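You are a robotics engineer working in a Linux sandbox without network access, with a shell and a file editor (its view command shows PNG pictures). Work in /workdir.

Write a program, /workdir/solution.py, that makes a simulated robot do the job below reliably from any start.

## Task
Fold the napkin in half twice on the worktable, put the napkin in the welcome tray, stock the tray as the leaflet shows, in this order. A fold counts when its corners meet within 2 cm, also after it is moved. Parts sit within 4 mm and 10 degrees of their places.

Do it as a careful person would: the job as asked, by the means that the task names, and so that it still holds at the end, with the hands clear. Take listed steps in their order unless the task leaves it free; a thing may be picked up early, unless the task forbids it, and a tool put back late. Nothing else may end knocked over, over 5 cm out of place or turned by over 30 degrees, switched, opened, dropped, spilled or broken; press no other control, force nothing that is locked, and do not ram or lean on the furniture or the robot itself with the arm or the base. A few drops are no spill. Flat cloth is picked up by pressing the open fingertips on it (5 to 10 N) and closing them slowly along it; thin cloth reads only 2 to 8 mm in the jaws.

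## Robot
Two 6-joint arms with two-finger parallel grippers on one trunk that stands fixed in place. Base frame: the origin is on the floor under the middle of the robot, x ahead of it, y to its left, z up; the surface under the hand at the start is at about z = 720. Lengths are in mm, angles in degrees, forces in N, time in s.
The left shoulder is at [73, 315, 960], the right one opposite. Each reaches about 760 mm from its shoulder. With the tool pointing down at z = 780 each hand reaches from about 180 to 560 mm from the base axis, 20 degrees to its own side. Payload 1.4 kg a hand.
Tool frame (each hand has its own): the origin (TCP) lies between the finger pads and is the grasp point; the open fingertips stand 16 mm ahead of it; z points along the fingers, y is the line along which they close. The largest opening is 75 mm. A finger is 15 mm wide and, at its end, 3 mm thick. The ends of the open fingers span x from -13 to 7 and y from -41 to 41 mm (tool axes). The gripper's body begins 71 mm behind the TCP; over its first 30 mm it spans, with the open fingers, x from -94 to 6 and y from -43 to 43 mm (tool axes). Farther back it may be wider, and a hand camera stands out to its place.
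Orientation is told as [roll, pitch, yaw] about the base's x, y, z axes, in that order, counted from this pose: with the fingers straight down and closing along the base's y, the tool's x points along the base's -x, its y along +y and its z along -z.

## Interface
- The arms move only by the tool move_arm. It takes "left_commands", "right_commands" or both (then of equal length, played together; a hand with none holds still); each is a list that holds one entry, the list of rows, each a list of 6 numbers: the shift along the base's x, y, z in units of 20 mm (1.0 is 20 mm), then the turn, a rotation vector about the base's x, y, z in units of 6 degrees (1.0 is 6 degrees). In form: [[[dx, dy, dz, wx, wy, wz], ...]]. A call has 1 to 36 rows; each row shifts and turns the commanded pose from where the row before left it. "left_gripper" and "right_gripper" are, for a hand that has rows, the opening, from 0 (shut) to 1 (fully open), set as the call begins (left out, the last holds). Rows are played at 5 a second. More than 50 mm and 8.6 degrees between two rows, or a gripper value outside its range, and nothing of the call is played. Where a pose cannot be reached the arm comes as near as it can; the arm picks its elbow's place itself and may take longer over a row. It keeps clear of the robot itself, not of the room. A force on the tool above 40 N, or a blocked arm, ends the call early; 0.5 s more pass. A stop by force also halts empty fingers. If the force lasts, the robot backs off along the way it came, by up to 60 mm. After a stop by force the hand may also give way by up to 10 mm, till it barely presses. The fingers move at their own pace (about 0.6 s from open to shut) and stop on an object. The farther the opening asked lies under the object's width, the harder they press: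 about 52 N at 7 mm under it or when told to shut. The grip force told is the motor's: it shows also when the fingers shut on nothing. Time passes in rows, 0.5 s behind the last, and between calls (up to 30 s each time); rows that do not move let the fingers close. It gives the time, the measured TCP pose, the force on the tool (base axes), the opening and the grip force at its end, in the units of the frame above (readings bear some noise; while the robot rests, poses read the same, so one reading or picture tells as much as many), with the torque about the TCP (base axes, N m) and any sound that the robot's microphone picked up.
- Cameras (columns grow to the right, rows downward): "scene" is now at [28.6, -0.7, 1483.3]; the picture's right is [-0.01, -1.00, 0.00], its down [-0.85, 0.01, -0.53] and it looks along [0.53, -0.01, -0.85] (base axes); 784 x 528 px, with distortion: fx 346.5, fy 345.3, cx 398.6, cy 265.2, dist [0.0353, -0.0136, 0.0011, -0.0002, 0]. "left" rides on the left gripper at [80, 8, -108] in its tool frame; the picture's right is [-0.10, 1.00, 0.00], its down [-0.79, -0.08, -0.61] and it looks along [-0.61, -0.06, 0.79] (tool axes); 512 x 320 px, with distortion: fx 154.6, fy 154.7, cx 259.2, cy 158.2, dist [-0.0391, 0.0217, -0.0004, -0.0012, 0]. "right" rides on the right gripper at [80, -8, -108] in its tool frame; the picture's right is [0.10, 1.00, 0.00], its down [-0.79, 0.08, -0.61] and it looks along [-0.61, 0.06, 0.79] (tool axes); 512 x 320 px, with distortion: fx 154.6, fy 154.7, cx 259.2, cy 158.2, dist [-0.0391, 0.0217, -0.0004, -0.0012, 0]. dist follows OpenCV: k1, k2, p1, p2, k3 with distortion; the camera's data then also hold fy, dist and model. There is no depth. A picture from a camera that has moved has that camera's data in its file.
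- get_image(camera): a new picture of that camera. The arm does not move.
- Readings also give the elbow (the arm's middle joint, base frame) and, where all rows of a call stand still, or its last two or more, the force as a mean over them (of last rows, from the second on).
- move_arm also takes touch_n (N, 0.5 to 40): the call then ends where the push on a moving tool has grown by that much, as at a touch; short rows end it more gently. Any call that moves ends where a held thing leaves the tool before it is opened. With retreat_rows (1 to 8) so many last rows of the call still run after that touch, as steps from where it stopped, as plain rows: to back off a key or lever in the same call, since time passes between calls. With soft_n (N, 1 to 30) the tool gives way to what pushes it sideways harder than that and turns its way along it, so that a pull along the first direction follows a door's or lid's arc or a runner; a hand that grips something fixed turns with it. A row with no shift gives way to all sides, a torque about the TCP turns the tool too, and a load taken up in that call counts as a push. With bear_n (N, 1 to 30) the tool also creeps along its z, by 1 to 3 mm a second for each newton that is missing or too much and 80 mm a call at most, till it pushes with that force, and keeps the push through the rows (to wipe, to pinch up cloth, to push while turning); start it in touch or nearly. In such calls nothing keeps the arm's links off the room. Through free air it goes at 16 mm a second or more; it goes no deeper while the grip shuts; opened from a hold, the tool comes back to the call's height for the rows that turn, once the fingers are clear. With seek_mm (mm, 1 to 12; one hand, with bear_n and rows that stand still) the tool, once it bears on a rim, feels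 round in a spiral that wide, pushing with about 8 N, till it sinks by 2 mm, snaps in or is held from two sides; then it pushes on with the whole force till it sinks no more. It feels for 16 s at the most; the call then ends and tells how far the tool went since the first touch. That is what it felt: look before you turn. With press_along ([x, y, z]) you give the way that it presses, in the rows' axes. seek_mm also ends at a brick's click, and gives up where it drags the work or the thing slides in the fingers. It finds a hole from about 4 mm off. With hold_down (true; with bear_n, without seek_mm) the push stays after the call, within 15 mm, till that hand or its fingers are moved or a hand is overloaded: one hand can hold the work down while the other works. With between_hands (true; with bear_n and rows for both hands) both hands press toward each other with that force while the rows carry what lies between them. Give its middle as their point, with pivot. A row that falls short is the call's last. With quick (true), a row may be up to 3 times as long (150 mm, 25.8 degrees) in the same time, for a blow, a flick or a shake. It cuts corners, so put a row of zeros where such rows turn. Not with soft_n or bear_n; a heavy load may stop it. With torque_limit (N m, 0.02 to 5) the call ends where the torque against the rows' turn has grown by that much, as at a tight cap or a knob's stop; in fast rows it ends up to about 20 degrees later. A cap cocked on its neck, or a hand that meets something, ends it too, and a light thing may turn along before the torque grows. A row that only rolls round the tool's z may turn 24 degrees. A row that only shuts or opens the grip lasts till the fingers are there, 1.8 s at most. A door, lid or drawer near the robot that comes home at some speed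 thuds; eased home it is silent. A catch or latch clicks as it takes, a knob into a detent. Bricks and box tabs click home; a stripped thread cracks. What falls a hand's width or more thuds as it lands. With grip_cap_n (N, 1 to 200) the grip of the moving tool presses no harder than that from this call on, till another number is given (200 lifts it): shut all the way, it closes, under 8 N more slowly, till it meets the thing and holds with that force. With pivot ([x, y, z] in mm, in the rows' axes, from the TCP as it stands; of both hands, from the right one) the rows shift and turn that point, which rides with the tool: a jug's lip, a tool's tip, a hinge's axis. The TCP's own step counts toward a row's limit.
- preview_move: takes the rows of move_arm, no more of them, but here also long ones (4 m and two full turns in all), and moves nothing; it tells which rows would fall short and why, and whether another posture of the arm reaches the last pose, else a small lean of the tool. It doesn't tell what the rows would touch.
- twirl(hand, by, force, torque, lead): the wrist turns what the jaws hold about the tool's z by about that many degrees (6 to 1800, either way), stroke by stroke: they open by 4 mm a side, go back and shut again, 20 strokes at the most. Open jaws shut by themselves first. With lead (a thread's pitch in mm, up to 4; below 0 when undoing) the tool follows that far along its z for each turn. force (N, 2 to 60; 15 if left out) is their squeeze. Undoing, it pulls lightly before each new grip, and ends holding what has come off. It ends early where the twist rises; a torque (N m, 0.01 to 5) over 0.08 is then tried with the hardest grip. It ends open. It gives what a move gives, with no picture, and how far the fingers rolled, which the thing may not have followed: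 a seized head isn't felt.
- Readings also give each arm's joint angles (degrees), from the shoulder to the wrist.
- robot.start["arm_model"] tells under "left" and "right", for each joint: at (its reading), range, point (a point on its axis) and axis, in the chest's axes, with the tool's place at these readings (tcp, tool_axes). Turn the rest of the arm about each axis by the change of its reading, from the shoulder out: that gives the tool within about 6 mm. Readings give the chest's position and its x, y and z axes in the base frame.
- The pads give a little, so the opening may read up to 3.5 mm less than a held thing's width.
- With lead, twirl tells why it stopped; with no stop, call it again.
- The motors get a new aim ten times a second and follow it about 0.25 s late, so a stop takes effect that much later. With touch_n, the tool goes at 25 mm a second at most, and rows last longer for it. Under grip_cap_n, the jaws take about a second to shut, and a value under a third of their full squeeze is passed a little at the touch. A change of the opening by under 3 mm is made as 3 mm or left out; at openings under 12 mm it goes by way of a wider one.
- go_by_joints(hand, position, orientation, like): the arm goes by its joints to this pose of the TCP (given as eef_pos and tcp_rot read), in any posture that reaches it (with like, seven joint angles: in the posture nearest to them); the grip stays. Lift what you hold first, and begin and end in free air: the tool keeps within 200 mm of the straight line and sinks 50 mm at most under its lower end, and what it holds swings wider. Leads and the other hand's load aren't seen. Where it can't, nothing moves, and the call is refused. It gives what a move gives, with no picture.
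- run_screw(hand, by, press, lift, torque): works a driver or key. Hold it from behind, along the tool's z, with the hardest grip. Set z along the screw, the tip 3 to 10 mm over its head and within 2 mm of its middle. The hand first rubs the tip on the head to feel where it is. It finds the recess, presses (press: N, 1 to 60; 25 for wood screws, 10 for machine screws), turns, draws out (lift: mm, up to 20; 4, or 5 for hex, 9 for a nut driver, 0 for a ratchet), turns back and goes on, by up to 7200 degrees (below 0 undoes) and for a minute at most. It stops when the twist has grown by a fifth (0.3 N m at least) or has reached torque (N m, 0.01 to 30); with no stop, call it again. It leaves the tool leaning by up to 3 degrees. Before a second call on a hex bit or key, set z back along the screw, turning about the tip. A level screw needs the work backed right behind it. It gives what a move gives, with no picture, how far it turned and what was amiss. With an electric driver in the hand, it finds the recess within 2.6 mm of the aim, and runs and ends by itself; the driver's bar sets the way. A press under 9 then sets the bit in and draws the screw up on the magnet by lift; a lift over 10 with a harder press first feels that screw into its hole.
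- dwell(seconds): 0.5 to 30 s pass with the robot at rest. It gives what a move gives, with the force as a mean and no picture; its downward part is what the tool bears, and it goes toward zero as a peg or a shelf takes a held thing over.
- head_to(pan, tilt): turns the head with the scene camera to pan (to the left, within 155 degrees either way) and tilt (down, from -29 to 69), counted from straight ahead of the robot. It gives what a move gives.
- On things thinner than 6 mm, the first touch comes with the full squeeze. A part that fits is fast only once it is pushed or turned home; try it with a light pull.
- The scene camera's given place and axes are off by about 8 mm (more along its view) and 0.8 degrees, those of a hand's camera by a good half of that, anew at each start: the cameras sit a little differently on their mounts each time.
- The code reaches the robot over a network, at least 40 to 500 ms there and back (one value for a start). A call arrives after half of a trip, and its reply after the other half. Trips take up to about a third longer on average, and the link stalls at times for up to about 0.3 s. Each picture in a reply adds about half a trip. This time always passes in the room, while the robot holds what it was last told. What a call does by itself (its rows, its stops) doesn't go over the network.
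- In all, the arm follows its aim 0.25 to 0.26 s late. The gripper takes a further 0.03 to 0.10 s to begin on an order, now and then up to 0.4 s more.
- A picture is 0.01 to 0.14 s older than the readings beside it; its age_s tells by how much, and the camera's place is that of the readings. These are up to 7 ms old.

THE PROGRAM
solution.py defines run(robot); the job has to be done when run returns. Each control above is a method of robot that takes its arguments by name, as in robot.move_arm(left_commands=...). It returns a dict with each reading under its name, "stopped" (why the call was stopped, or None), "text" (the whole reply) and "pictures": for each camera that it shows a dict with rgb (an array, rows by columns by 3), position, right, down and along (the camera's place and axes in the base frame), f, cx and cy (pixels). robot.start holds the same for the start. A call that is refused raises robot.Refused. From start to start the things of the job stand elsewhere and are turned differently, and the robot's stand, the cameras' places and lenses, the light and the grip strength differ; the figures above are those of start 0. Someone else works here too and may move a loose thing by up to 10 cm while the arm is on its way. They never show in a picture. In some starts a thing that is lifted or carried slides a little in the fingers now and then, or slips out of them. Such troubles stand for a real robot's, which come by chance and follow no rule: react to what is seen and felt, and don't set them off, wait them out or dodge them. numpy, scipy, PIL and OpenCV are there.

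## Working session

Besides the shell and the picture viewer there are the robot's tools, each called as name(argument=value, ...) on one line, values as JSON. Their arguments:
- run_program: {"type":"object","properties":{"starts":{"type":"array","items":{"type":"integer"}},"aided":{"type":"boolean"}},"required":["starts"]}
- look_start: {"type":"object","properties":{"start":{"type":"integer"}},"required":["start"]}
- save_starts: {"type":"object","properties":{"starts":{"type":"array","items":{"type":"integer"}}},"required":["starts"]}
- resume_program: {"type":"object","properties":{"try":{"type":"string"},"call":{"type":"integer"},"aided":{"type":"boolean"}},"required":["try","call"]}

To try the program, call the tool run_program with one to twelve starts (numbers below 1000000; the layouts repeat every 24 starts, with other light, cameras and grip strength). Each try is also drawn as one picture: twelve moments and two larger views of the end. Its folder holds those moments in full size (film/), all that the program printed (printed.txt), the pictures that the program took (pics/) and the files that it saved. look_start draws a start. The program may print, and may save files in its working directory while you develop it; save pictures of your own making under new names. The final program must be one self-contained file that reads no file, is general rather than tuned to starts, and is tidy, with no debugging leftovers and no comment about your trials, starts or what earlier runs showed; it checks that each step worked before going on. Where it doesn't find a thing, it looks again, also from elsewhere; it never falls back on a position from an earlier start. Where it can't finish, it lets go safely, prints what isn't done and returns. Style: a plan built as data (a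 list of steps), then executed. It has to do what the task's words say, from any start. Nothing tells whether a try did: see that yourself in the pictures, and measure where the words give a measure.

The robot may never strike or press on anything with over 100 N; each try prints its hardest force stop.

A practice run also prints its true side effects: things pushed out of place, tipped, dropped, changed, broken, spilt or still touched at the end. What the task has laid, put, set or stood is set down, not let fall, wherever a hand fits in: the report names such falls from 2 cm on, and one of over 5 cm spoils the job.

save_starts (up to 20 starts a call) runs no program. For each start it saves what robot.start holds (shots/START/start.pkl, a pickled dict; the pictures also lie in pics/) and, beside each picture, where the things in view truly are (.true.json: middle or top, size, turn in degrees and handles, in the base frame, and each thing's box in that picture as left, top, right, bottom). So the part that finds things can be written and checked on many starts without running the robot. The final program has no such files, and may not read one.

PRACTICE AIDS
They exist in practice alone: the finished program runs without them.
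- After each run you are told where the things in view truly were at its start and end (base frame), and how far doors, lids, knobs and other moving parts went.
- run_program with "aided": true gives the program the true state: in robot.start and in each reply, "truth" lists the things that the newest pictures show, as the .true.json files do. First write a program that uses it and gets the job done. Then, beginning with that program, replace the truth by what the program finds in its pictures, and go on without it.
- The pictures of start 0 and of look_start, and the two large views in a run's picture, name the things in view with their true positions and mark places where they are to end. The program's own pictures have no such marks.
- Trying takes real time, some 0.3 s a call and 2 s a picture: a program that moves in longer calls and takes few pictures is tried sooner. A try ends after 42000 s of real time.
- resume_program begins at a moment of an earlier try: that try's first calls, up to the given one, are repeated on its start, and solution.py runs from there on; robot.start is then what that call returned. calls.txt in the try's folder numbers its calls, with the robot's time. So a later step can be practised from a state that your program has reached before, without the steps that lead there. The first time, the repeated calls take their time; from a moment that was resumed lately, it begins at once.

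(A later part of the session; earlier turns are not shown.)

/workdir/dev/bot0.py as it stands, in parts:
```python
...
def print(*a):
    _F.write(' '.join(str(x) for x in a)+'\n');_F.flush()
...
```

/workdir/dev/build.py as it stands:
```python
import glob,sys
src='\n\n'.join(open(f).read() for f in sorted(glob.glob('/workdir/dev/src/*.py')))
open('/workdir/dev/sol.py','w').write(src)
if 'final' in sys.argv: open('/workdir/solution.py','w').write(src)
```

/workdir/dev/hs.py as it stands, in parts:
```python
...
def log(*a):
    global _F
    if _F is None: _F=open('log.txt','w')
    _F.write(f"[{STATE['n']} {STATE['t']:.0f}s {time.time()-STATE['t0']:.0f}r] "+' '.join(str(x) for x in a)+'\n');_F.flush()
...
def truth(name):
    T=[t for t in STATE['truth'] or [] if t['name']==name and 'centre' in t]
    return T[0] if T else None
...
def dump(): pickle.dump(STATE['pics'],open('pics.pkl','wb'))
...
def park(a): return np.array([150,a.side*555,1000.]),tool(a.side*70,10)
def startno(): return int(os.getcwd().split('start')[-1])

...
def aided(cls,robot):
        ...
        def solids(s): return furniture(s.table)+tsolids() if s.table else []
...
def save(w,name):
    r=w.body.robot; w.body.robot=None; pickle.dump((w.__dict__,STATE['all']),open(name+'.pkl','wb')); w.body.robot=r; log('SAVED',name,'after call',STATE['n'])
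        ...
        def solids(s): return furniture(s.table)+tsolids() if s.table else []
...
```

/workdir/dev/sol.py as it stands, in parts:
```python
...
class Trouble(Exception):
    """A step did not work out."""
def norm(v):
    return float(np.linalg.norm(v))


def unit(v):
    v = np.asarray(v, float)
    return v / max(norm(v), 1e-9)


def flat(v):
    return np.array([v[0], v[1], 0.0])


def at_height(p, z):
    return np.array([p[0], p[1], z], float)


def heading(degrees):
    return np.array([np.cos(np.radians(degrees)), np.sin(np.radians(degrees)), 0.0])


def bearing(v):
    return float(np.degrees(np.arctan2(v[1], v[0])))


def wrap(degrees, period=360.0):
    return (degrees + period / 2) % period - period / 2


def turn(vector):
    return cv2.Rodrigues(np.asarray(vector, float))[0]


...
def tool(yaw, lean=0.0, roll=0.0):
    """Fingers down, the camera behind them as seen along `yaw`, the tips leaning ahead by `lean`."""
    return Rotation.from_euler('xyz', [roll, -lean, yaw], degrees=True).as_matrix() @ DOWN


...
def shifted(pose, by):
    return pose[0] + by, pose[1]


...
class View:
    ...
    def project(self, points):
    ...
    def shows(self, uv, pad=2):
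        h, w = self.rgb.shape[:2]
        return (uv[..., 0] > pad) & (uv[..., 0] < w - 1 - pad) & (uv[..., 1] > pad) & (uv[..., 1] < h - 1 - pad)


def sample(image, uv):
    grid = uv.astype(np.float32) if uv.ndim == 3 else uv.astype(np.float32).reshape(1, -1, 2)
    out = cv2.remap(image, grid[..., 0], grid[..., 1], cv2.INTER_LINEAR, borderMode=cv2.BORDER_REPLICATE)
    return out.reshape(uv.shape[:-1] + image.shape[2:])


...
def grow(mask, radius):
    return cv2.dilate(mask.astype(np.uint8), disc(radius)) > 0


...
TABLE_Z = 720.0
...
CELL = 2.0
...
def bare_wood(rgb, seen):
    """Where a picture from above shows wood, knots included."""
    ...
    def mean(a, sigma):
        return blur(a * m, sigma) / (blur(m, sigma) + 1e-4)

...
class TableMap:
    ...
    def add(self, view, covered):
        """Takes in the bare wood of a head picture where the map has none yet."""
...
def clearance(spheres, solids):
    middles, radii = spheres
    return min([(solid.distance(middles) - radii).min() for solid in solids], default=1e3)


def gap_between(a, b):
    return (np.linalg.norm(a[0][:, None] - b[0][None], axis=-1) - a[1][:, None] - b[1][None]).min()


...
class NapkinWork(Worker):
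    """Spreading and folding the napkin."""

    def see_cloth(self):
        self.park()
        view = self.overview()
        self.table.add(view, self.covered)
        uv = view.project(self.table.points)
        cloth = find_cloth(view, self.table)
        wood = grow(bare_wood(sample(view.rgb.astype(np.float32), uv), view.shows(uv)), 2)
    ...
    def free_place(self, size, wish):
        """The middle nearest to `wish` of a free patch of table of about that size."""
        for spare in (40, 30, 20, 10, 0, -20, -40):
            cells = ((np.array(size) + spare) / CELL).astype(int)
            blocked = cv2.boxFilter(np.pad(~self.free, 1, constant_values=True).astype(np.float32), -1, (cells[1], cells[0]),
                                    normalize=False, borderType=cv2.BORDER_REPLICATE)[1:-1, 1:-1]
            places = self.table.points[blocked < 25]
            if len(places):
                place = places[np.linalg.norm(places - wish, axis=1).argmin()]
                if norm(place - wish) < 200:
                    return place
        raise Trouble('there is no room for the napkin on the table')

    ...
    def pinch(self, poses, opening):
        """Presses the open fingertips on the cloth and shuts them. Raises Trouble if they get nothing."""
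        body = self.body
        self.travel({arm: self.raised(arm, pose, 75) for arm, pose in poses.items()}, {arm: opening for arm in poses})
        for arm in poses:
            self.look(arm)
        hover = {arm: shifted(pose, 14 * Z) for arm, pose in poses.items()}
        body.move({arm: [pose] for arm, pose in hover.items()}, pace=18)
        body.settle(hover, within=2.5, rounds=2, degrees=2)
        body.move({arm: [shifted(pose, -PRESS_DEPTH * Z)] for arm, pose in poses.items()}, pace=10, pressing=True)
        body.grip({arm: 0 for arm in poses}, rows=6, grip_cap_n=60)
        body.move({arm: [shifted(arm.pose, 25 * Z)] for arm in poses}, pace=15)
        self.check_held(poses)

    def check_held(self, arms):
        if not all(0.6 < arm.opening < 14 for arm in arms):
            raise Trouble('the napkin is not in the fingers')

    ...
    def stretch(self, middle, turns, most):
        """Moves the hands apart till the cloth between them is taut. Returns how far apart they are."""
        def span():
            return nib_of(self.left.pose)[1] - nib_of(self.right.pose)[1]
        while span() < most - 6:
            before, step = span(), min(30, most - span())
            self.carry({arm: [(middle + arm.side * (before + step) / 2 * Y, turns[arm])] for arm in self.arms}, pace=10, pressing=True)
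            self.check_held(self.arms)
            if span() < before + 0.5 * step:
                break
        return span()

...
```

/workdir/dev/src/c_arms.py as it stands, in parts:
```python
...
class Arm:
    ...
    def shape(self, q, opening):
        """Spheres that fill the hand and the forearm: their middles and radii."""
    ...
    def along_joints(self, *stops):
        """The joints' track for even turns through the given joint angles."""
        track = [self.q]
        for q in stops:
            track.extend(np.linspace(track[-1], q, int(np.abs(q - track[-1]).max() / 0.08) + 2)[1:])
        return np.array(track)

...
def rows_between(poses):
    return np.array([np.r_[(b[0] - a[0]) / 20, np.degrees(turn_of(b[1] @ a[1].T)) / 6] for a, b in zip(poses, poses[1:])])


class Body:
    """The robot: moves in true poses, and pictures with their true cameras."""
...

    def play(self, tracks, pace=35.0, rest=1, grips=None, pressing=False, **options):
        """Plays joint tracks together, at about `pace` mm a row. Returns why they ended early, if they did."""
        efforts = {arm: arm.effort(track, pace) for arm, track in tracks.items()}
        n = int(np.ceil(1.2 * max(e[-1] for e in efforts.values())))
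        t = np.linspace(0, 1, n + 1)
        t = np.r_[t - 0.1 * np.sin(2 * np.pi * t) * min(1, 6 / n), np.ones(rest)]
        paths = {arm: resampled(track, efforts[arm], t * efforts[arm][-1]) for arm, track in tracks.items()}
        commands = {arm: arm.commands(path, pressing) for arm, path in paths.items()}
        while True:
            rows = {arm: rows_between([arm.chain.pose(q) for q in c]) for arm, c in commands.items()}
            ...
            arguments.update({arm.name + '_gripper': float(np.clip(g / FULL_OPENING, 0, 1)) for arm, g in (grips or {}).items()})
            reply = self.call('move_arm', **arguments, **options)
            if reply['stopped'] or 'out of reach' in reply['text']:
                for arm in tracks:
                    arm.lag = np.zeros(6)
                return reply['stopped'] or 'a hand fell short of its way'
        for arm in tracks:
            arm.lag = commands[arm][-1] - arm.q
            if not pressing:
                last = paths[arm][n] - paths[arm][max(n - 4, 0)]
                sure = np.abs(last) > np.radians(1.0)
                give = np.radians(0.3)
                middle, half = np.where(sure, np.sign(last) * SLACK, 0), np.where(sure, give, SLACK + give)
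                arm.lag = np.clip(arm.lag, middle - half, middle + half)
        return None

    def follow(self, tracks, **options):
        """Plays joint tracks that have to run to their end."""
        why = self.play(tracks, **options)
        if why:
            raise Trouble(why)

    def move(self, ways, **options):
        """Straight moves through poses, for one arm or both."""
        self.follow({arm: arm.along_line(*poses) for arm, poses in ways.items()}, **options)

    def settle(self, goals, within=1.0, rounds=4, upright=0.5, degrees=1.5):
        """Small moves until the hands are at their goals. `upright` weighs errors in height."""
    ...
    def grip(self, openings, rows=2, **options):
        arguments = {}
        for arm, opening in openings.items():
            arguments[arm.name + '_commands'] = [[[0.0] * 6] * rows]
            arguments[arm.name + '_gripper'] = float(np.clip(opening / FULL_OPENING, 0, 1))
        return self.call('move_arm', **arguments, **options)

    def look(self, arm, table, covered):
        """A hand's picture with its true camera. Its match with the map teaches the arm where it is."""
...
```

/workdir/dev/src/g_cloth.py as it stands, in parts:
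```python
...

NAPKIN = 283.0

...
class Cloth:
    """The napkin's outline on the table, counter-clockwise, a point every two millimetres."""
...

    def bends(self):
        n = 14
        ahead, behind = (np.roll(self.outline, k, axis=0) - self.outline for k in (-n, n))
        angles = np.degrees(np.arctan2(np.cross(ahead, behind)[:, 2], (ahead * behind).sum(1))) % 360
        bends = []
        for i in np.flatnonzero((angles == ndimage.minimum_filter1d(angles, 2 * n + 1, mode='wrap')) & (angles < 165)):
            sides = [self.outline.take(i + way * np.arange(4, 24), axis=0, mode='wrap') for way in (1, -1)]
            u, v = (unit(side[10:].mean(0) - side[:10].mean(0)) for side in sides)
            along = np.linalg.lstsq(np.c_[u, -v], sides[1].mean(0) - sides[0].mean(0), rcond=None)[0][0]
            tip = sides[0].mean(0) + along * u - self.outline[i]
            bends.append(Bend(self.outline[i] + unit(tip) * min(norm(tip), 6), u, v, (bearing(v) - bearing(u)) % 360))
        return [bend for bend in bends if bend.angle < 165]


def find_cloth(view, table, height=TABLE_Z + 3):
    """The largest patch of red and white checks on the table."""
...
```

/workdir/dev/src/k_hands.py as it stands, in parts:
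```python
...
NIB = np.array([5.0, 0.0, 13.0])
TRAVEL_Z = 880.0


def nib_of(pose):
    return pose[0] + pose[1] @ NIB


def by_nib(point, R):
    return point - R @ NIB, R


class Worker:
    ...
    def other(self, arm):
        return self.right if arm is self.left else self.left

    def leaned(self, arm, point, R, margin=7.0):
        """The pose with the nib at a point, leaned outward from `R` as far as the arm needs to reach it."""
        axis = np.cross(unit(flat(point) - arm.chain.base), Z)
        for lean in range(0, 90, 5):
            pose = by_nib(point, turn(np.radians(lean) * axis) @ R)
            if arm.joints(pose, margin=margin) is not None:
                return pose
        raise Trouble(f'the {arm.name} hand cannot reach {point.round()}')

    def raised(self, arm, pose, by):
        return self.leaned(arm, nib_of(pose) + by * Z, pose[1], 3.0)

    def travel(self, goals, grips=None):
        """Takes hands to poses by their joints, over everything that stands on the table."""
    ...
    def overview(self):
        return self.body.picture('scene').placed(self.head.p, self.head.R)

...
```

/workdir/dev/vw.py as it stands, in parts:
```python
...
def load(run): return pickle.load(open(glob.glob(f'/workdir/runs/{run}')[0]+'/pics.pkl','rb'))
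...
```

```bash
cd /workdir/dev; python - <<'E'
import re
p='src/c_arms.py'; s=open(p).read()
s=s.replace("def play(self, tracks, pace=35.0, rest=1, grips=None, pressing=False, **options):\n        \"\"\"Plays joint tracks together, at about `pace` mm a row. Returns why they ended early, if they did.\"\"\"",
"def play(self, tracks, pace=35.0, rest=1, grips=None, pressing=False, loaded=False, **options):\n        \"\"\"Plays joint tracks together, at about `pace` mm a row. Returns why they ended early, if they did.\n\n        With `pressing` a push that the hands already exert is kept; `loaded` hands may be held back by what they touch.\n        \"\"\"")
s=s.replace("            if not pressing:\n                last","            if not pressing and not loaded:\n                last")
open(p,'w').write(s)
p='src/k_hands.py'; s=open(p).read()
a=s.index("    def leaned("); b=s.index("    def raised(")
s=s[:a]+'''    def leaned(self, arm, point, R, margin=7.0, least=-30, room=-1e3):
        """The pose with the nib at a point, leaned outward from `R` as little as reach and room allow."""
        axis = np.cross(unit(flat(point) - arm.chain.base), Z)
        for lean in sorted(range(least, 90, 5), key=abs):
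            pose = by_nib(point, turn(np.radians(lean) * axis) @ R)
            q = arm.joints(pose, margin=margin)
            if q is not None and (room < 0 or clearance(arm.shape(q, 30), self.solids()) > room):
                return pose
        raise Trouble(f'the {arm.name} hand cannot reach {point.round()}')

    def apart(self, poses, opening):
        """Whether hands at these poses keep clear of each other."""
        joints = {arm: arm.joints(pose, margin=1) for arm, pose in poses.items()}
        return len(poses) < 2 or gap_between(*[arm.shape(q, opening) for arm, q in joints.items()]) > ARM_GAP

'''+s[b:]
s=s.replace("TRAVEL_Z = 880.0\n","TRAVEL_Z = 880.0\nARM_GAP = 58.0\n")
open(p,'w').write(s)
p='src/g_cloth.py'; s=open(p).read()
s=s.replace('''    def bends(self):''','''    def corners(self):
        """The corners of the four straight sides that fit the outline best: near right, far right, far left, near left."""
        box = cv2.boxPoints(cv2.minAreaRect(self.outline[:, :2].astype(np.float32))).astype(float)
        box = np.c_[box, np.full(4, TABLE_Z)]
        box = box[np.argsort([bearing(p - box.mean(0)) for p in box])]
        sides = []
        for a, b in zip(box, np.roll(box, -1, axis=0)):
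            u = unit(b - a)
            n = np.cross(Z, u)
            s, d = (self.outline - a) @ u, (self.outline - a) @ n
            near = (np.abs(s / norm(b - a) - 0.5) < 0.42) & (d < 0.4 * np.abs((box - a) @ n).max())
            slope, offset = np.polyfit(s[near], d[near], 1) if near.sum() > 5 else (0, 0)
            sides.append((a + offset * n, u + slope * n))
        return np.array([p + u * np.linalg.lstsq(np.c_[u, -v], q - p, rcond=None)[0][0]
                         for (p, u), (q, v) in zip(sides[-1:] + sides[:-1], sides)])

    def sides(self):
        """The lengths of the right, far, left and near side."""
        corners = self.corners()
        return np.linalg.norm(np.roll(corners, -1, axis=0) - corners, axis=1)

    def bends(self):''')
open(p,'w').write(s)
E
cat > src/m_napkin.py <<'E'
# ---------------------------------------------------------------- handling the napkin

PRESS_DEPTH = 18.0
# How much of the napkin's length is taken up by a pinch.
GATHERED = 14.0


@dataclass
class Pinch:
    """Where the fingertips meet the cloth, and the hand's yaw and lean there."""
    point: np.ndarray
    yaw: float
    lean: float
    cost: float

    @property
    def pose(self):
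        return by_nib(self.point, tool(self.yaw, self.lean))


class NapkinWork(Worker):
    """Spreading and folding the napkin."""

    def see_cloth(self):
        self.park()
        view = self.overview()
        self.table.add(view, self.covered)
        uv = view.project(self.table.points)
        cloth = find_cloth(view, self.table)
        wood = grow(bare_wood(sample(view.rgb.astype(np.float32), uv), view.shows(uv)), 2)
        self.free = (wood | grow(cloth.mask, 5)) & ~self.covered
        return cloth

    def free_place(self, size, wish):
        """The middle nearest to `wish` of a free patch of table of about that size."""
        for spare in (40, 30, 20, 10, 0, -20, -40):
            cells = ((np.array(size) + spare) / CELL).astype(int)
            blocked = cv2.boxFilter(np.pad(~self.free, 1, constant_values=True).astype(np.float32), -1, (cells[1], cells[0]),
                                    normalize=False, borderType=cv2.BORDER_REPLICATE)[1:-1, 1:-1]
            places = self.table.points[blocked < 25]
            if len(places):
                place = places[np.linalg.norm(places - wish, axis=1).argmin()]
                if norm(place - wish) < 200:
                    return place
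        raise Trouble('there is no room for the napkin on the table')

    def pinch_options(self, arm, point, yaw, opening, spread):
        """Pinches that an arm can make with both fingertips on the table, at about that yaw."""
        options, out = [], bearing(point - arm.chain.base)
        for change in range(-spread, spread + 1, 10):
            found = []
            for lean in sorted(range(-20, 50, 5), key=abs):
                pinch = Pinch(point, out + wrap(yaw + change - out, 180), lean, (change / 25) ** 2 + (lean / 40) ** 2)
                if not found or lean >= found[-1].lean + 15:
                    q = arm.joints(shifted(pinch.pose, 15 * Z), margin=8)
                    if q is not None and clearance(arm.shape(q, opening), self.solids()) > 8:
                        found.append(pinch)
            options += found
        return sorted(options, key=lambda pinch: pinch.cost)

    def choose_pinches(self, wishes, opening, spread):
        """The best pinches, wished for as {arm: (point, yaw)}, that the hands can make together."""
        options = [self.pinch_options(arm, *wish, opening, spread) for arm, wish in wishes.items()]
        for choice in sorted(itertools.product(*options), key=lambda c: sum(pinch.cost for pinch in c))[:150]:
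            if self.apart({arm: shifted(pinch.pose, 15 * Z) for arm, pinch in zip(wishes, choice)}, opening):
                return dict(zip(wishes, choice))
        return None

    def holding(self, points, yaws):
        """Poses with the nibs at these points, leaned as reach and room need it."""
        for least in (-30, 10, 20, 30, 40):
            poses = {arm: self.leaned(arm, points[arm], tool(yaws[arm]), 9.0, least, 8.0) for arm in points}
            if self.apart(poses, 10):
                return poses
        raise Trouble('the hands would meet')

    def carry(self, stops, yaws, **options):
        """Takes the nibs through stops, each given as {arm: point}."""
        poses = [self.holding(points, yaws) for points in stops]
        self.body.move({arm: [p[arm] for p in poses] for arm in yaws}, **options)

    def pinch(self, pinches, opening):
        """Presses the open fingertips on the cloth and shuts them. Raises Trouble if they get nothing."""
        body, poses = self.body, {arm: pinch.pose for arm, pinch in pinches.items()}
        self.travel({arm: self.raised(arm, pose, 70) for arm, pose in poses.items()}, {arm: opening for arm in poses})
        for arm in poses:
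            self.look(arm)
        hover = {arm: shifted(pose, 12 * Z) for arm, pose in poses.items()}
        body.move({arm: [pose] for arm, pose in hover.items()}, pace=18)
        body.settle(hover, within=1.5, rounds=3, degrees=1.5)
        body.move({arm: [shifted(pose, -PRESS_DEPTH * Z)] for arm, pose in poses.items()}, pace=10, pressing=True)
        HOOK('pressed')
        body.grip({arm: 0 for arm in poses}, rows=6, grip_cap_n=60)
        body.move({arm: [shifted(arm.pose, 25 * Z)] for arm in poses}, pace=15)
        self.check_held(poses)

    def check_held(self, arms):
        if not all(0.6 < arm.opening < 16 for arm in arms):
            raise Trouble('the napkin is not in the fingers')

    def let_go(self, arms, opening=30):
        self.body.grip({arm: opening for arm in arms}, rows=3)
        self.body.move({arm: [self.raised(arm, arm.pose, 60)] for arm in arms}, pace=20, rest=0)

    def stretch(self, middle, across, yaws, most):
        """Moves the hands apart till the cloth between them is taut. Returns how far apart they are."""
        def span():
            return (nib_of(self.left.pose) - nib_of(self.right.pose)) @ across

        while span() < most - 6:
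            before, step = span(), min(30, most - span())
            self.carry([self.abreast(middle, across, before + step, yaws)], yaws, pace=10, pressing=True)
            self.check_held(self.arms)
            if span() < before + 0.5 * step:
                break
        return span()

    @staticmethod
    def abreast(middle, across, span, arms):
        return {arm: middle + arm.side * span / 2 * across for arm in arms}

    def hang_and_lay(self, pinches, opening, end, way, length, widest=0.0, spare=25.0, low=5.0):
        """Lifts the napkin till `length` of it hangs free, and draws it down along `way` so that the pinches land at `end`."""
        across = np.cross(Z, way) * np.sign(way[0])
        line = pinches[self.left].point - pinches[self.right].point if len(pinches) == 2 else np.zeros(3)
        spin = bearing(across) - bearing(line) if len(pinches) == 2 else 0.0
        yaws = {arm: -arm.side * np.clip(-arm.side * (pinch.yaw + spin), -35, 110) for arm, pinch in pinches.items()}
        span = max(min(norm(line), widest) - 12, 0)
        top = at_height(np.mean([pinch.point for pinch in pinches.values()], axis=0), TABLE_Z + length + spare)
        top = top + 0.5 * flat(end - way * length / 2 - top)
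        slope = [end + back * -way + up * Z for back, up in
                 ((length + 62, length + spare), (length + 58, length + 10), (length - 33, length - 33), (0, low))]
        for point in [top] + slope:
            self.holding(self.abreast(point, across, span if point is top else max(widest - 20, span), yaws), yaws)
        try:
            self.pinch(pinches, opening)
            self.carry([self.abreast(top, across, span, yaws)], yaws, pace=25)
            self.check_held(pinches)
            if span:
                span = self.stretch(top, across, yaws, widest) - 6
            HOOK('hang')
            self.carry([self.abreast(slope[0], across, span, yaws)], yaws, pace=25, rest=3, loaded=True)
            self.carry([self.abreast(point, across, span, yaws) for point in slope[1:]], yaws, pace=22, loaded=True)
            HOOK('down')
        except Trouble:
            self.sink(pinches)
            raise
        finally:
            self.let_go(pinches)

    def sink(self, arms):
        """Takes hands that may hold cloth down to the table, if they can get there."""
        try:
            self.carry([{arm: at_height(nib_of(arm.pose), TABLE_Z + 25) for arm in arms}],
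                       {arm: bearing(np.cross(arm.pose[1][:, 1], Z)) for arm in arms}, pace=25, loaded=True)
        except Trouble:
            pass

    def grips_on(self, cloth, side):
        """Pairs of bends, well apart, on the far (1) or near (-1) side of the outline, the likeliest corners first."""
        middle, pairs = cloth.middle, []
        for a, b in itertools.permutations([bend for bend in cloth.bends() if bend.point[0] > self.table.low[0] + 15], 2):
            across = a.point - b.point
            if across[1] > 120 and abs(bearing(across) - 90) < 50:
                reach = (a.point - middle) @ [0.77 * side, 0.64, 0] + (b.point - middle) @ [0.77 * side, -0.64, 0]
                blunt = sum(max(bend.angle - 100, 0) for bend in (a, b))
                pairs.append((reach - 0.8 * blunt - 2 * max(norm(across) - NAPKIN - 15, 0), a, b))
        return [pair[1:] for pair in sorted(pairs, key=lambda pair: -pair[0])[:4]]

    def spread_once(self, cloth, side):
        """Takes the napkin by two bends on one side and lays it out toward that side. Returns the side."""
        place = self.free_place((NAPKIN, NAPKIN), np.array([self.table.low[0] + 182, cloth.middle[1] / 2, TABLE_Z]))
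        for side in (side, -side):
            for bends in self.grips_on(cloth, side):
                wishes = {arm: (bend.point + INSET * bend.inward, bearing(bend.inward)) for arm, bend in zip(self.arms, bends)}
                pinches = self.choose_pinches(wishes, 50, 60)
                if pinches:
                    HOOK('plan', pinches)
                    self.hang_and_lay(pinches, 50, place + side * (NAPKIN / 2 - 8) * X, side * X, NAPKIN - GATHERED, NAPKIN - 5, 65)
                    return side
        raise Trouble('the napkin offers no two places to take it by')

    @staticmethod
    def lies_flat(cloth):
        return cloth.sides().min() > NAPKIN - 15 and cloth.area > 0.94 * NAPKIN ** 2

    def fold_across(self, cloth):
        """Lifts the flat napkin by the middles of its left and right hem, and lays it down doubled."""
        a, b, c, d = cloth.corners()
        left, right = (c + d) / 2, (a + b) / 2
        across = unit(left - right)
        wishes = {self.left: (left - 18 * across, bearing(across)), self.right: (right + 18 * across, bearing(across))}
        pinches = self.choose_pinches(wishes, RIDGE, 0)
        if not pinches:
            raise Trouble('the hands cannot reach the middles of the hems')
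        HOOK('plan', pinches)
        place = self.free_place((NAPKIN, NAPKIN), np.array([self.table.low[0] + 182, cloth.middle[1] / 2, TABLE_Z]))
        self.hang_and_lay(pinches, RIDGE, place + (WAY1 * NAPKIN / 4 - 10) * X, WAY1 * X, NAPKIN / 2 - GATHERED, NAPKIN - 36, low=8)

    def fold_along(self, cloth):
        """Lifts the doubled napkin by its middle, and lays it down doubled again."""
        a, b, c, d = cloth.corners()
        middle, along = (a + b + c + d) / 4, unit(b + c - a - d)
        pinches = self.choose_pinches({self.right: (middle, bearing(along))}, RIDGE, 0)
        if not pinches:
            raise Trouble('the hand cannot reach the middle of the napkin')
        HOOK('plan', pinches)
        way = WAY2 * np.cross(Z, along)
        self.hang_and_lay(pinches, RIDGE, middle + way * NAPKIN / 4, way, NAPKIN / 2 - GATHERED, low=10)
INSET=20
RIDGE=40
WAY1=1
WAY2=-1
HOOK=lambda *a: None
E
python build.py; cat > ../solution.py <<'E'
import sys; sys.path.insert(0,'/workdir/dev')
from hs import *
def gaps():
    oc=np.array(truth('napkin')['own_corners'],float); return [round(norm((oc[i]-oc[j])[:2])) for i,j in ((0,1),(2,3),(1,2),(3,0),(0,2),(1,3))]
@guarded
def run(robot):
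    w=aided(NapkinWork,robot); k=startno()//24
    sol.RIDGE=[40,55,30][k%3]; sol.WAY1=[1,-1][k%2]
    def hook(tag,pinches=None):
        if tag=='plan':
            STATE['pics'][-1]['poses']=[p.pose for p in pinches.values()]; log('PLAN',[(p.point.round(),round(p.yaw),p.lean) for p in pinches.values()]); return
        log('  ',tag,*[f'{a.name[0]} open {a.opening} nib {nib_of(a.pose)}' for a in w.arms])
        if tag!='pressed' and stage: w.overview(); STATE['pics'][-1]['tag']=tag
    sol.HOOK=hook; side=1; stage=0
    def see(tag):
        c=w.see_cloth(); STATE['pics'][-1]['cloth']=c; log('SEE',tag,'area',round(c.area/NAPKIN**2,2),'sides',c.sides().round(),'true',truth('napkin')['lies_open'],gaps()); return c
    for i in range(8):
        c=see('spread')
        if w.lies_flat(c): break
        try: side=-w.spread_once(c,side)
        except Trouble as e: log('TROUBLE',e,[a.opening for a in w.arms]); side=-side
    else: return
    save(w,'flat'); stage=1
    w.fold_across(c); c=see('fold1'); save(w,'half')
    w.fold_along(c); c=see('fold2'); save(w,'quarter')
E
python - <<'E'
import sys; sys.path.insert(0,'/workdir/dev')
from vw import *
for p in load('013_start45'):
    if 'cloth' in p:
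        c=Cloth(p['cloth'].outline,p['cloth'].mask); print(p['n'],round(c.area/283**2,2),c.sides().round(),c.corners()[:,:2].round().tolist())
E
```

```text
15 0.21 [124. 160.  87. 128.] [[404.0, 25.0], [528.0, 16.0], [504.0, 174.0], [420.0, 153.0]]
29 0.39 [134. 256. 174. 154.] [[543.0, -38.0], [670.0, 6.0], [576.0, 244.0], [477.0, 101.0]]
47 0.7 [204. 292. 201. 258.] [[263.0, -69.0], [466.0, -90.0], [491.0, 201.0], [291.0, 188.0]]
64 0.86 [249. 284. 245. 278.] [[260.0, -71.0], [509.0, -70.0], [505.0, 215.0], [260.0, 206.0]]
83 0.93 [263. 286. 258. 288.] [[260.0, -82.0], [522.0, -79.0], [517.0, 207.0], [260.0, 206.0]]
101 0.9 [263. 291. 245. 278.] [[263.0, -67.0], [526.0, -50.0], [501.0, 240.0], [258.0, 211.0]]
120 0.84 [241. 289. 233. 280.] [[307.0, -63.0], [547.0, -37.0], [507.0, 249.0], [277.0, 215.0]]
139 0.62 [188. 293. 166. 270.] [[266.0, -58.0], [454.0, -60.0], [429.0, 232.0], [264.0, 211.0]]
159 0.7 [207. 275. 211. 264.] [[273.0, -74.0], [480.0, -71.0], [470.0, 204.0], [259.0, 189.0]]
```

```bash
cd /workdir/dev; sed -i 's/^NAPKIN = 283.0/NAPKIN = 288.0/' src/g_cloth.py; python build.py; python - <<'E'
import json,numpy as np
for s in range(24):
    T=json.load(open(f'/workdir/shots/{s}/pics/000_scene.true.json'))
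    T=T if isinstance(T,list) else T.get('things',T)
    g=lambda n:[t for t in T if n in t['name']][0]
    tb=g('worktable')['top']; tr=g('tray'); lf=[t for t in T if 'leaflet' in t['name']]
    print(s,'near',round(tb[0]-400),'Ny',round(tb[1]+45),'tray',np.round(tr['centre'][:2]).astype(int),round(tr['yaw']),'lying',sum(t.get('tilt',0)>45 for t in T if 'centre' in t),end=' | ' if s%2==0 else '\n')
E
```

```text
Traceback (most recent call last):
  File "<stdin>", line 7, in <module>
KeyError: 'centre'
```

```bash
cd /workdir/dev; python - <<'E'
import json,numpy as np
for s in range(24):
    T=json.load(open(f'/workdir/shots/{s}/pics/000_scene.true.json'))
    T=T if isinstance(T,list) else T.get('things',T)
    g=lambda n:[t for t in T if n==t['name']][0]
    tb=g('worktable')['top']; tr=[t for t in T if t['name']=='welcome tray' and 'centre' in t][0]
    print(s,'near',round(tb[0]-400),'Ny',round(tb[1]+45),'tray',np.round(tr['centre'][:2]).astype(int),round(tr['yaw']),'lying',sum(t.get('tilt',0)>45 for t in T if 'centre' in t),end=' | ' if s%2==0 else '\n')
E
```

```text
0 near 260 Ny 40 tray [ 521 -337] 166 lying 3 | 1 near 260 Ny -60 tray [ 494 -384] -90 lying 2
2 near 310 Ny 90 tray [ 565 -314] 158 lying 0 | 3 near 260 Ny 40 tray [ 484 -378] 124 lying 4
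4 near 310 Ny -60 tray [ 520 -457] 156 lying 3 | 5 near 260 Ny 40 tray [ 485 -342] 180 lying 5
6 near 310 Ny 40 tray [ 494 -302] 30 lying 3 | 7 near 310 Ny -110 tray [ 568 -573] -81 lying 2
8 near 260 Ny -110 tray [ 484 -542] -109 lying 2 | 9 near 310 Ny -110 tray [ 537 -507] -16 lying 2
10 near 310 Ny -10 tray [ 530 -422] 83 lying 4 | 11 near 260 Ny -60 tray [ 470 -355] 9 lying 4
12 near 310 Ny 90 tray [ 484 -220] -173 lying 2 | 13 near 260 Ny -10 tray [ 492 -287] 180 lying 2
14 near 210 Ny 90 tray [ 554 -336] 78 lying 2 | 15 near 310 Ny -60 tray [ 549 -413] -4 lying 0
16 near 210 Ny 40 tray [ 483 -405] 104 lying 1 | 17 near 260 Ny 90 tray [ 474 -247] -2 lying 3
18 near 260 Ny 40 tray [ 462 -341] 14 lying 1 | 19 near 310 Ny -10 tray [ 537 -367] 11 lying 2
20 near 310 Ny -110 tray [ 562 -417] 177 lying 2 | 21 near 260 Ny 90 tray [ 476 -227] -84 lying 3
22 near 310 Ny -10 tray [ 550 -408] -100 lying 2 | 23 near 260 Ny -10 tray [ 598 -443] 76 lying 2
```

run_program(starts=[0,26,55,86,112,140,8,45], aided=true)

```text
start 0: the program ran to its end; ended at 68 s after 22 calls; force stops 0; side effects: none; picture: runs/014_start0/film.png
truly, at the start (base frame, mm): napkin middle [457.0, 40.0, 742.0], its own corners [[462.0, 38.0, 720.0], [503.0, -40.0, 725.0], [401.0, 6.0, 721.0], [464.0, 132.0, 721.0]], 20% lying open; worktable top [660.0, -5.0, 720.0], turned -90.0 degrees; welcome tray top [536.0, -276.0, 726.0], turned 166.0 degrees; welcome tray middle [521.0, -337.0, 734.0], turned 166.0 degrees; schnapps flask middle [333.0, 363.0, 790.0], turned -149.0 degrees; cranberry jam jar middle [661.0, 262.0, 740.0], turned -86.0 degrees; apricot jam jar middle [267.0, 301.0, 740.0], turned 87.0 degrees; little honey jar middle [602.0, 360.0, 753.0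], turned -122.0 degrees; pewter cup middle [539.0, 404.0, 751.0], turned 52.0 degrees; pewter cup middle [424.0, 365.0, 751.0], turned -92.0 degrees; souvenir cow bell middle [422.0, 285.0, 757.0], turned -92.0 degrees; wooden heart middle [410.0, 481.0, 730.0], turned 179.0 degrees; pantry board middle [463.0, 324.0, 724.0], turned -92.0 degrees
truly, at the end (base frame, mm): napkin middle [457.0, 40.0, 742.0], its own corners [[462.0, 38.0, 720.0], [503.0, -40.0, 725.0], [401.0, 6.0, 721.0], [464.0, 132.0, 721.0]], 20% lying open; worktable top [660.0, -5.0, 720.0], turned -90.0 degrees; welcome tray top [536.0, -276.0, 726.0], turned 166.0 degrees; welcome tray middle [521.0, -337.0, 734.0], turned 166.0 degrees; schnapps flask middle [333.0, 363.0, 790.0], turned -149.0 degrees; cranberry jam jar middle [661.0, 262.0, 740.0], turned -86.0 degrees; apricot jam jar middle [267.0, 301.0, 740.0], turned 87.0 degrees; little honey jar middle [602.0, 360.0, 753.0], turned -122.0 degrees; pewter cup middle [539.0, 404.0, 751.0], turned 52.0 degrees; pewter cup middle [424.0, 365.0, 751.0], turned -92.0 degrees; souvenir cow bell middle [422.0, 285.0, 757.0], turned -92.0 degrees; wooden heart middle [410.0, 481.0, 730.0], turned 179.0 degrees

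start 26: the program ran to its end; ended at 48 s after 22 calls; force stops 0; side effects: none; picture: runs/014_start26/film.png
truly, at the start (base frame, mm): napkin middle [507.0, 90.0, 742.0], its own corners [[512.0, 88.0, 720.0], [553.0, 10.0, 725.0], [451.0, 56.0, 721.0], [514.0, 182.0, 721.0]], 20% lying open; worktable top [710.0, 45.0, 720.0], turned -90.0 degrees; welcome tray top [589.0, -256.0, 726.0], turned 158.0 degrees; welcome tray middle [565.0, -314.0, 734.0], turned 158.0 degrees; schnapps flask middle [622.0, 447.0, 790.0], turned -78.0 degrees; cranberry jam jar middle [638.0, 369.0, 753.0], turned -78.0 degrees; apricot jam jar middle [387.0, 305.0, 753.0], turned -1.0 degrees; little honey jar middle [565.0, 354.0, 753.0], turned -78.0 degrees; pewter cup middle [501.0, 464.0, 751.0], turned 85.0 degrees; pewter cup middle [429.0, 436.0, 751.0], turned -13.0 degrees; souvenir cow bell middle [446.0, 292.0, 757.0], turned 97.0 degrees; wooden heart middle [394.0, 359.0, 759.0], turned -172.0 degrees; pantry board middle [522.0, 386.0, 724.0], turned -78.0 degrees
truly, at the end (base frame, mm): napkin middle [507.0, 90.0, 742.0], its own corners [[512.0, 88.0, 720.0], [553.0, 10.0, 725.0], [451.0, 56.0, 721.0], [514.0, 182.0, 721.0]], 20% lying open; worktable top [710.0, 45.0, 720.0], turned -90.0 degrees; welcome tray top [589.0, -256.0, 726.0], turned 158.0 degrees; welcome tray middle [565.0, -314.0, 734.0], turned 158.0 degrees; schnapps flask middle [622.0, 447.0, 790.0], turned -78.0 degrees; cranberry jam jar middle [638.0, 369.0, 753.0], turned -78.0 degrees; apricot jam jar middle [387.0, 305.0, 753.0], turned -1.0 degrees; little honey jar middle [565.0, 354.0, 753.0], turned -78.0 degrees; pewter cup middle [501.0, 464.0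, 751.0], turned 85.0 degrees; pewter cup middle [429.0, 436.0, 751.0], turned -13.0 degrees; souvenir cow bell middle [446.0, 292.0, 757.0], turned 97.0 degrees; wooden heart middle [394.0, 359.0, 759.0], turned -172.0 degrees

start 55: the program ran to its end; ended at 50 s after 22 calls; force stops 0; side effects: none; picture: runs/014_start55/film.png
truly, at the start (base frame, mm): napkin middle [507.0, -110.0, 742.0], its own corners [[512.0, -112.0, 720.0], [553.0, -190.0, 725.0], [451.0, -144.0, 721.0], [514.0, -18.0, 721.0]], 20% lying open; worktable top [710.0, -155.0, 720.0], turned -90.0 degrees; welcome tray top [506.0, -583.0, 726.0], turned -81.0 degrees; welcome tray middle [568.0, -573.0, 734.0], turned -81.0 degrees; schnapps flask middle [639.0, 242.0, 790.0], turned -35.0 degrees; cranberry jam jar middle [654.0, 165.0, 753.0], turned 92.0 degrees; apricot jam jar middle [378.0, 53.0, 740.0], turned 176.0 degrees; little honey jar middle [547.0, 137.0, 753.0], turned -92.0 degrees; pewter cup middle [408.0, 206.0, 751.0], turned 5.0 degrees; pewter cup middle [549.0, 315.0, 736.0], turned 173.0 degrees; souvenir cow bell middle [472.0, 140.0, 757.0], turned -92.0 degrees; wooden heart middle [413.0, 261.0, 759.0], turned 108.0 degrees
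truly, at the end (base frame, mm): napkin middle [507.0, -110.0, 742.0], its own corners [[512.0, -112.0, 720.0], [553.0, -190.0, 725.0], [451.0, -144.0, 721.0], [514.0, -18.0, 721.0]], 20% lying open; worktable top [710.0, -155.0, 720.0], turned -90.0 degrees; welcome tray top [506.0, -583.0, 726.0], turned -81.0 degrees; welcome tray middle [568.0, -573.0, 734.0], turned -81.0 degrees; schnapps flask middle [639.0, 242.0, 790.0], turned -35.0 degrees; cranberry jam jar middle [654.0, 165.0, 753.0], turned 92.0 degrees; apricot jam jar middle [378.0, 53.0, 740.0], turned 176.0 degrees; little honey jar middle [547.0, 137.0, 753.0], turned -92.0 degrees; pewter cup middle [408.0, 206.0, 751.0], turned 5.0 degrees; pewter cup middle [549.0, 315.0, 736.0], turned 173.0 degrees; souvenir cow bell middle [472.0, 140.0, 757.0], turned -92.0 degrees; wooden heart middle [413.0, 261.0, 759.0], turned 108.0 degrees

start 86: the program ran to its end; ended at 65 s after 22 calls; force stops 0; side effects: none; picture: runs/014_start86/film.png
truly, at the start (base frame, mm): napkin middle [407.0, 90.0, 742.0], its own corners [[412.0, 88.0, 720.0], [453.0, 10.0, 725.0], [351.0, 56.0, 721.0], [414.0, 182.0, 721.0]], 20% lying open; worktable top [610.0, 45.0, 720.0], turned -90.0 degrees; welcome tray top [616.0, -349.0, 726.0], turned 78.0 degrees; welcome tray middle [554.0, -336.0, 734.0], turned 78.0 degrees; schnapps flask middle [561.0, 532.0, 740.0], turned -4.0 degrees; cranberry jam jar middle [539.0, 293.0, 753.0], turned -7.0 degrees; apricot jam jar middle [273.0, 306.0, 753.0], turned 5.0 degrees; little honey jar middle [439.0, 336.0, 753.0], turned -92.0 degrees; pewter cup middle [518.0, 502.0, 736.0], turned 0.0 degrees; pewter cup middle [367.0, 419.0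, 751.0], turned -92.0 degrees; souvenir cow bell middle [265.0, 375.0, 757.0], turned -2.0 degrees; wooden heart middle [297.0, 422.0, 759.0], turned -92.0 degrees; pantry board middle [405.0, 378.0, 724.0], turned -92.0 degrees
truly, at the end (base frame, mm): napkin middle [407.0, 90.0, 742.0], its own corners [[412.0, 88.0, 720.0], [453.0, 10.0, 725.0], [351.0, 56.0, 721.0], [414.0, 182.0, 721.0]], 20% lying open; worktable top [610.0, 45.0, 720.0], turned -90.0 degrees; welcome tray top [616.0, -349.0, 726.0], turned 78.0 degrees; welcome tray middle [554.0, -336.0, 734.0], turned 78.0 degrees; schnapps flask middle [561.0, 532.0, 740.0], turned -4.0 degrees; cranberry jam jar middle [539.0, 293.0, 753.0], turned -7.0 degrees; apricot jam jar middle [273.0, 306.0, 753.0], turned 5.0 degrees; little honey jar middle [439.0, 336.0, 753.0], turned -92.0 degrees; pewter cup middle [518.0, 502.0, 736.0], turned 0.0 degrees; pewter cup middle [367.0, 419.0, 751.0], turned -92.0 degrees; souvenir cow bell middle [265.0, 375.0, 757.0], turned -2.0 degrees; wooden heart middle [297.0, 422.0, 759.0], turned -92.0 degrees; pantry board middle [405.0, 378.0, 724.0], turned -92.0 degrees

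start 112: the program ran to its end; ended at 68 s after 22 calls; force stops 0; side effects: none; picture: runs/014_start112/film.png
truly, at the start (base frame, mm): napkin middle [407.0, 40.0, 742.0], its own corners [[412.0, 38.0, 720.0], [453.0, -40.0, 725.0], [351.0, 6.0, 721.0], [414.0, 132.0, 721.0]], 20% lying open; worktable top [610.0, -5.0, 720.0], turned -90.0 degrees; welcome tray top [545.0, -390.0, 726.0], turned 104.0 degrees; welcome tray middle [483.0, -405.0, 734.0], turned 104.0 degrees; schnapps flask middle [539.0, 496.0, 740.0], turned 2.0 degrees; cranberry jam jar middle [551.0, 266.0, 753.0], turned 166.0 degrees; apricot jam jar middle [261.0, 265.0, 753.0], turned -21.0 degrees; little honey jar middle [445.0, 290.0, 753.0], turned -90.0 degrees; pewter cup middle [278.0, 411.0, 751.0], turned 143.0 degrees; pewter cup middle [370.0, 370.0, 751.0], turned -90.0 degrees; souvenir cow bell middle [370.0, 290.0, 757.0], turned -90.0 degrees; wooden heart middle [267.0, 329.0, 759.0], turned -140.0 degrees; pantry board middle [410.0, 330.0, 724.0], turned -90.0 degrees; welcome tray leaflet middle [719.0, 55.0, 853.0], turned -87.0 degrees
truly, at the end (base frame, mm): napkin middle [407.0, 40.0, 742.0], its own corners [[412.0, 38.0, 720.0], [453.0, -40.0, 725.0], [351.0, 6.0, 721.0], [414.0, 132.0, 721.0]], 20% lying open; worktable top [610.0, -5.0, 720.0], turned -90.0 degrees; welcome tray top [545.0, -390.0, 726.0], turned 104.0 degrees; welcome tray middle [483.0, -405.0, 734.0], turned 104.0 degrees; schnapps flask middle [539.0, 496.0, 740.0], turned 2.0 degrees; cranberry jam jar middle [551.0, 266.0, 753.0], turned 166.0 degrees; apricot jam jar middle [261.0, 265.0, 753.0], turned -21.0 degrees; little honey jar middle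 [445.0, 290.0, 753.0], turned -90.0 degrees; pewter cup middle [278.0, 411.0, 751.0], turned 143.0 degrees; pewter cup middle [370.0, 370.0, 751.0], turned -90.0 degrees; souvenir cow bell middle [370.0, 290.0, 757.0], turned -90.0 degrees; wooden heart middle [267.0, 329.0, 759.0], turned -140.0 degrees

start 140: the program ran to its end; ended at 56 s after 22 calls; force stops 0; side effects: none; picture: runs/014_start140/film.png
truly, at the start (base frame, mm): napkin middle [507.0, -110.0, 742.0], its own corners [[512.0, -112.0, 720.0], [553.0, -190.0, 725.0], [451.0, -144.0, 721.0], [514.0, -18.0, 721.0]], 20% lying open; worktable top [710.0, -155.0, 720.0], turned -90.0 degrees; welcome tray top [565.0, -354.0, 726.0], turned 177.0 degrees; welcome tray middle [562.0, -417.0, 734.0], turned 177.0 degrees; schnapps flask middle [637.0, 217.0, 790.0], turned -96.0 degrees; cranberry jam jar middle [645.0, 45.0, 740.0], turned 170.0 degrees; apricot jam jar middle [401.0, 195.0, 753.0], turned -173.0 degrees; little honey jar middle [554.0, 145.0, 753.0], turned -96.0 degrees; pewter cup middle [561.0, 312.0, 736.0], turned -4.0 degrees; pewter cup middle [487.0, 232.0, 751.0], turned -96.0 degrees; souvenir cow bell middle [479.0, 153.0, 757.0], turned -96.0 degrees; wooden heart middle [435.0, 268.0, 759.0], turned -135.0 degrees; pantry board middle [523.0, 189.0, 724.0], turned -96.0 degrees
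truly, at the end (base frame, mm): napkin middle [507.0, -110.0, 742.0], its own corners [[512.0, -112.0, 720.0], [553.0, -190.0, 725.0], [451.0, -144.0, 721.0], [514.0, -18.0, 721.0]], 20% lying open; worktable top [710.0, -155.0, 720.0], turned -90.0 degrees; welcome tray top [565.0, -354.0, 726.0], turned 177.0 degrees; welcome tray middle [562.0, -417.0, 734.0], turned 177.0 degrees; schnapps flask middle [637.0, 217.0, 790.0], turned -96.0 degrees; cranberry jam jar middle [645.0, 45.0, 740.0], turned 170.0 degrees; apricot jam jar middle [401.0, 195.0, 753.0], turned -173.0 degrees; little honey jar middle [554.0, 145.0, 753.0], turned -96.0 degrees; pewter cup middle [561.0, 312.0, 736.0], turned -4.0 degrees; pewter cup middle [487.0, 232.0, 751.0], turned -96.0 degrees; souvenir cow bell middle [479.0, 153.0, 757.0], turned -96.0 degrees; wooden heart middle [435.0, 268.0, 759.0], turned -135.0 degrees

start 8: the program ran to its end; ended at 58 s after 22 calls; force stops 0; side effects: none; picture: runs/014_start8/film.png
truly, at the start (base frame, mm): napkin middle [457.0, -110.0, 742.0], its own corners [[462.0, -112.0, 720.0], [503.0, -190.0, 725.0], [401.0, -144.0, 721.0], [464.0, -18.0, 721.0]], 20% lying open; worktable top [660.0, -155.0, 720.0], turned -90.0 degrees; welcome tray top [424.0, -521.0, 726.0], turned -109.0 degrees; welcome tray middle [484.0, -542.0, 734.0], turned -109.0 degrees; schnapps flask middle [545.0, 251.0, 790.0], turned -126.0 degrees; cranberry jam jar middle [601.0, 118.0, 753.0], turned 89.0 degrees; apricot jam jar middle [313.0, 124.0, 753.0], turned -146.0 degrees; little honey jar middle [595.0, 184.0, 753.0], turned -83.0 degrees; pewter cup middle [263.0, 209.0, 736.0], turned -89.0 degrees; pewter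 cup middle [462.0, 259.0, 751.0], turned -26.0 degrees; souvenir cow bell middle [420.0, 140.0, 757.0], turned -90.0 degrees; wooden heart middle [370.0, 313.0, 730.0], turned 179.0 degrees; pantry board middle [460.0, 180.0, 724.0], turned -90.0 degrees
truly, at the end (base frame, mm): napkin middle [457.0, -110.0, 742.0], its own corners [[462.0, -112.0, 720.0], [503.0, -190.0, 725.0], [401.0, -144.0, 721.0], [464.0, -18.0, 721.0]], 20% lying open; worktable top [660.0, -155.0, 720.0], turned -90.0 degrees; welcome tray top [424.0, -521.0, 726.0], turned -109.0 degrees; welcome tray middle [484.0, -542.0, 734.0], turned -109.0 degrees; schnapps flask middle [545.0, 251.0, 790.0], turned -126.0 degrees; cranberry jam jar middle [601.0, 118.0, 753.0], turned 89.0 degrees; apricot jam jar middle [313.0, 124.0, 753.0], turned -146.0 degrees; little honey jar middle [595.0, 184.0, 753.0], turned -83.0 degrees; pewter cup middle [263.0, 209.0, 736.0], turned -89.0 degrees; pewter cup middle [462.0, 259.0, 751.0], turned -26.0 degrees; souvenir cow bell middle [420.0, 140.0, 757.0], turned -90.0 degrees; wooden heart middle [370.0, 313.0, 730.0], turned 179.0 degrees

start 45: the program ran to its end; ended at 81 s after 22 calls; force stops 0; side effects: none; picture: runs/014_start45/film.png
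truly, at the start (base frame, mm): napkin middle [457.0, 90.0, 742.0], its own corners [[462.0, 88.0, 720.0], [503.0, 10.0, 725.0], [401.0, 56.0, 721.0], [464.0, 182.0, 721.0]], 20% lying open; worktable top [660.0, 45.0, 720.0], turned -90.0 degrees; welcome tray top [414.0, -233.0, 726.0], turned -84.0 degrees; welcome tray middle [476.0, -227.0, 734.0], turned -84.0 degrees; schnapps flask middle [650.0, 537.0, 740.0], turned -29.0 degrees; cranberry jam jar middle [659.0, 307.0, 740.0], turned 88.0 degrees; apricot jam jar middle [350.0, 340.0, 753.0], turned -90.0 degrees; little honey jar middle [495.0, 340.0, 753.0], turned -90.0 degrees; pewter cup middle [505.0, 513.0, 736.0], turned -2.0 degrees; pewter cup middle [420.0, 420.0, 751.0], turned -90.0 degrees; souvenir cow bell middle [420.0, 340.0, 757.0], turned -90.0 degrees; wooden heart middle [328.0, 401.0, 759.0], turned -170.0 degrees; pantry board middle [460.0, 380.0, 724.0], turned -90.0 degrees
truly, at the end (base frame, mm): napkin middle [457.0, 90.0, 742.0], its own corners [[462.0, 88.0, 720.0], [503.0, 10.0, 725.0], [401.0, 56.0, 721.0], [464.0, 182.0, 721.0]], 20% lying open; worktable top [660.0, 45.0, 720.0], turned -90.0 degrees; welcome tray top [414.0, -233.0, 726.0], turned -84.0 degrees; welcome tray middle [476.0, -227.0, 734.0], turned -84.0 degrees; schnapps flask middle [650.0, 537.0, 740.0], turned -29.0 degrees; cranberry jam jar middle [659.0, 307.0, 740.0], turned 88.0 degrees; apricot jam jar middle [350.0, 340.0, 753.0], turned -90.0 degrees; little honey jar middle [495.0, 340.0, 753.0], turned -90.0 degrees; pewter cup middle [505.0, 513.0, 736.0], turned -2.0 degrees; pewter cup middle [420.0, 420.0, 751.0], turned -90.0 degrees; souvenir cow bell middle [420.0, 340.0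, 757.0], turned -90.0 degrees; wooden heart middle [328.0, 401.0, 759.0], turned -170.0 degrees
```

```bash
cd /workdir; for s in 0 55 112 45; do grep -E "TROUBLE|PLAN" runs/014_start$s/log.txt | head -4 | cut -c1-200; done
```

```text
[15 28s 50r] TROUBLE the napkin offers no two places to take it by [75.0, 75.0]
[16 28s 73r] TROUBLE the napkin offers no two places to take it by [75.0, 75.0]
[17 28s 98r] TROUBLE the napkin offers no two places to take it by [75.0, 75.0]
[18 28s 118r] TROUBLE the napkin offers no two places to take it by [75.0, 75.0]
[15 29s 47r] PLAN [(array([512., -28., 720.]), -90, 20), (array([ 504., -178.,  720.]), 81, 45)]
[15 29s 47r] TROUBLE the hands would meet [75.0, 75.0]
[16 29s 55r] PLAN [(array([512., -28., 720.]), -90, 20), (array([ 504., -177.,  720.]), 81, 45)]
[16 29s 55r] TROUBLE the hands would meet [75.0, 75.0]
[15 32s 64r] TROUBLE the napkin offers no two places to take it by [75.1, 75.1]
[16 32s 79r] TROUBLE the napkin offers no two places to take it by [75.1, 75.1]
[17 32s 93r] TROUBLE the napkin offers no two places to take it by [75.1, 75.1]
[18 32s 106r] TROUBLE the napkin offers no two places to take it by [75.1, 75.1]
[15 31s 69r] TROUBLE the napkin offers no two places to take it by [75.0, 75.0]
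[16 31s 99r] TROUBLE the napkin offers no two places to take it by [75.0, 75.0]
[17 31s 123r] TROUBLE the napkin offers no two places to take it by [75.0, 75.0]
[18 31s 137r] TROUBLE the napkin offers no two places to take it by [75.0, 75.0]
```

```bash
cd /workdir; cat > solution.py <<'E'
import sys; sys.path.insert(0,'/workdir/dev')
from hs import *
@guarded
def run(robot):
    b=Body(robot); rng=np.random.default_rng(0); out=[]
    home={a:(np.array([380,a.side*260,930.]),tool(-a.side*20,10)) for a in b.arms}
    b.follow({a:a.along_joints(a.joints(p)) for a,p in home.items()})
    while len(out)<330:
        c=np.array([rng.uniform(230,560),rng.uniform(-120,120),rng.choice([740,740,880,1030])]); ac=heading(90+rng.uniform(-45,45))
        poses={};ok=True
        for a in b.arms:
            o=bearing(c-a.chain.base); R=tool(o+rng.uniform(-100,100),rng.uniform(-10,45)) if rng.random()<.5 else turn(np.radians(rng.uniform(0,45))*np.cross(heading(o),Z))@tool(o+rng.uniform(-100,100))
            poses[a]=[by_nib(c+a.side*ac*d,R) for d in np.linspace(200,10,33)]
            ok&=all(a.joints(p,margin=6) is not None for p in poses[a][::8])
        if not ok: continue
        args={a.name+'_commands':[rows_between([a.chain.pose(a.q+a.lag)]+poses[a]).tolist()] for a in b.arms}
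        try: r=robot.preview_move(**args)
        except robot.Refused as e: log(e); r={'text':str(e)}
        out.append(([poses[a] for a in b.arms],r['text']))
    pickle.dump(out,open('prev.pkl','wb'))
    # near the trunk
    out=[]
    while len(out)<200:
        a=b.left; c=np.array([330,rng.uniform(-20,260),rng.choice([880,960,1020,1070])]); o=bearing(c-a.chain.base)
        R=turn(np.radians(rng.uniform(10,50))*np.cross(heading(o-15),Z))@tool(rng.uniform(-110,35))
        poses=[by_nib(c-d*X,R) for d in np.linspace(0,200,33)]
        if not all(a.joints(p,margin=4) is not None for p in poses[::4]): continue
        r=robot.preview_move(left_commands=[rows_between([a.chain.pose(a.q+a.lag)]+poses).tolist()])
        out.append((poses,r['text']))
    pickle.dump(out,open('prev2.pkl','wb'))
E
```

```text
(no output)
```

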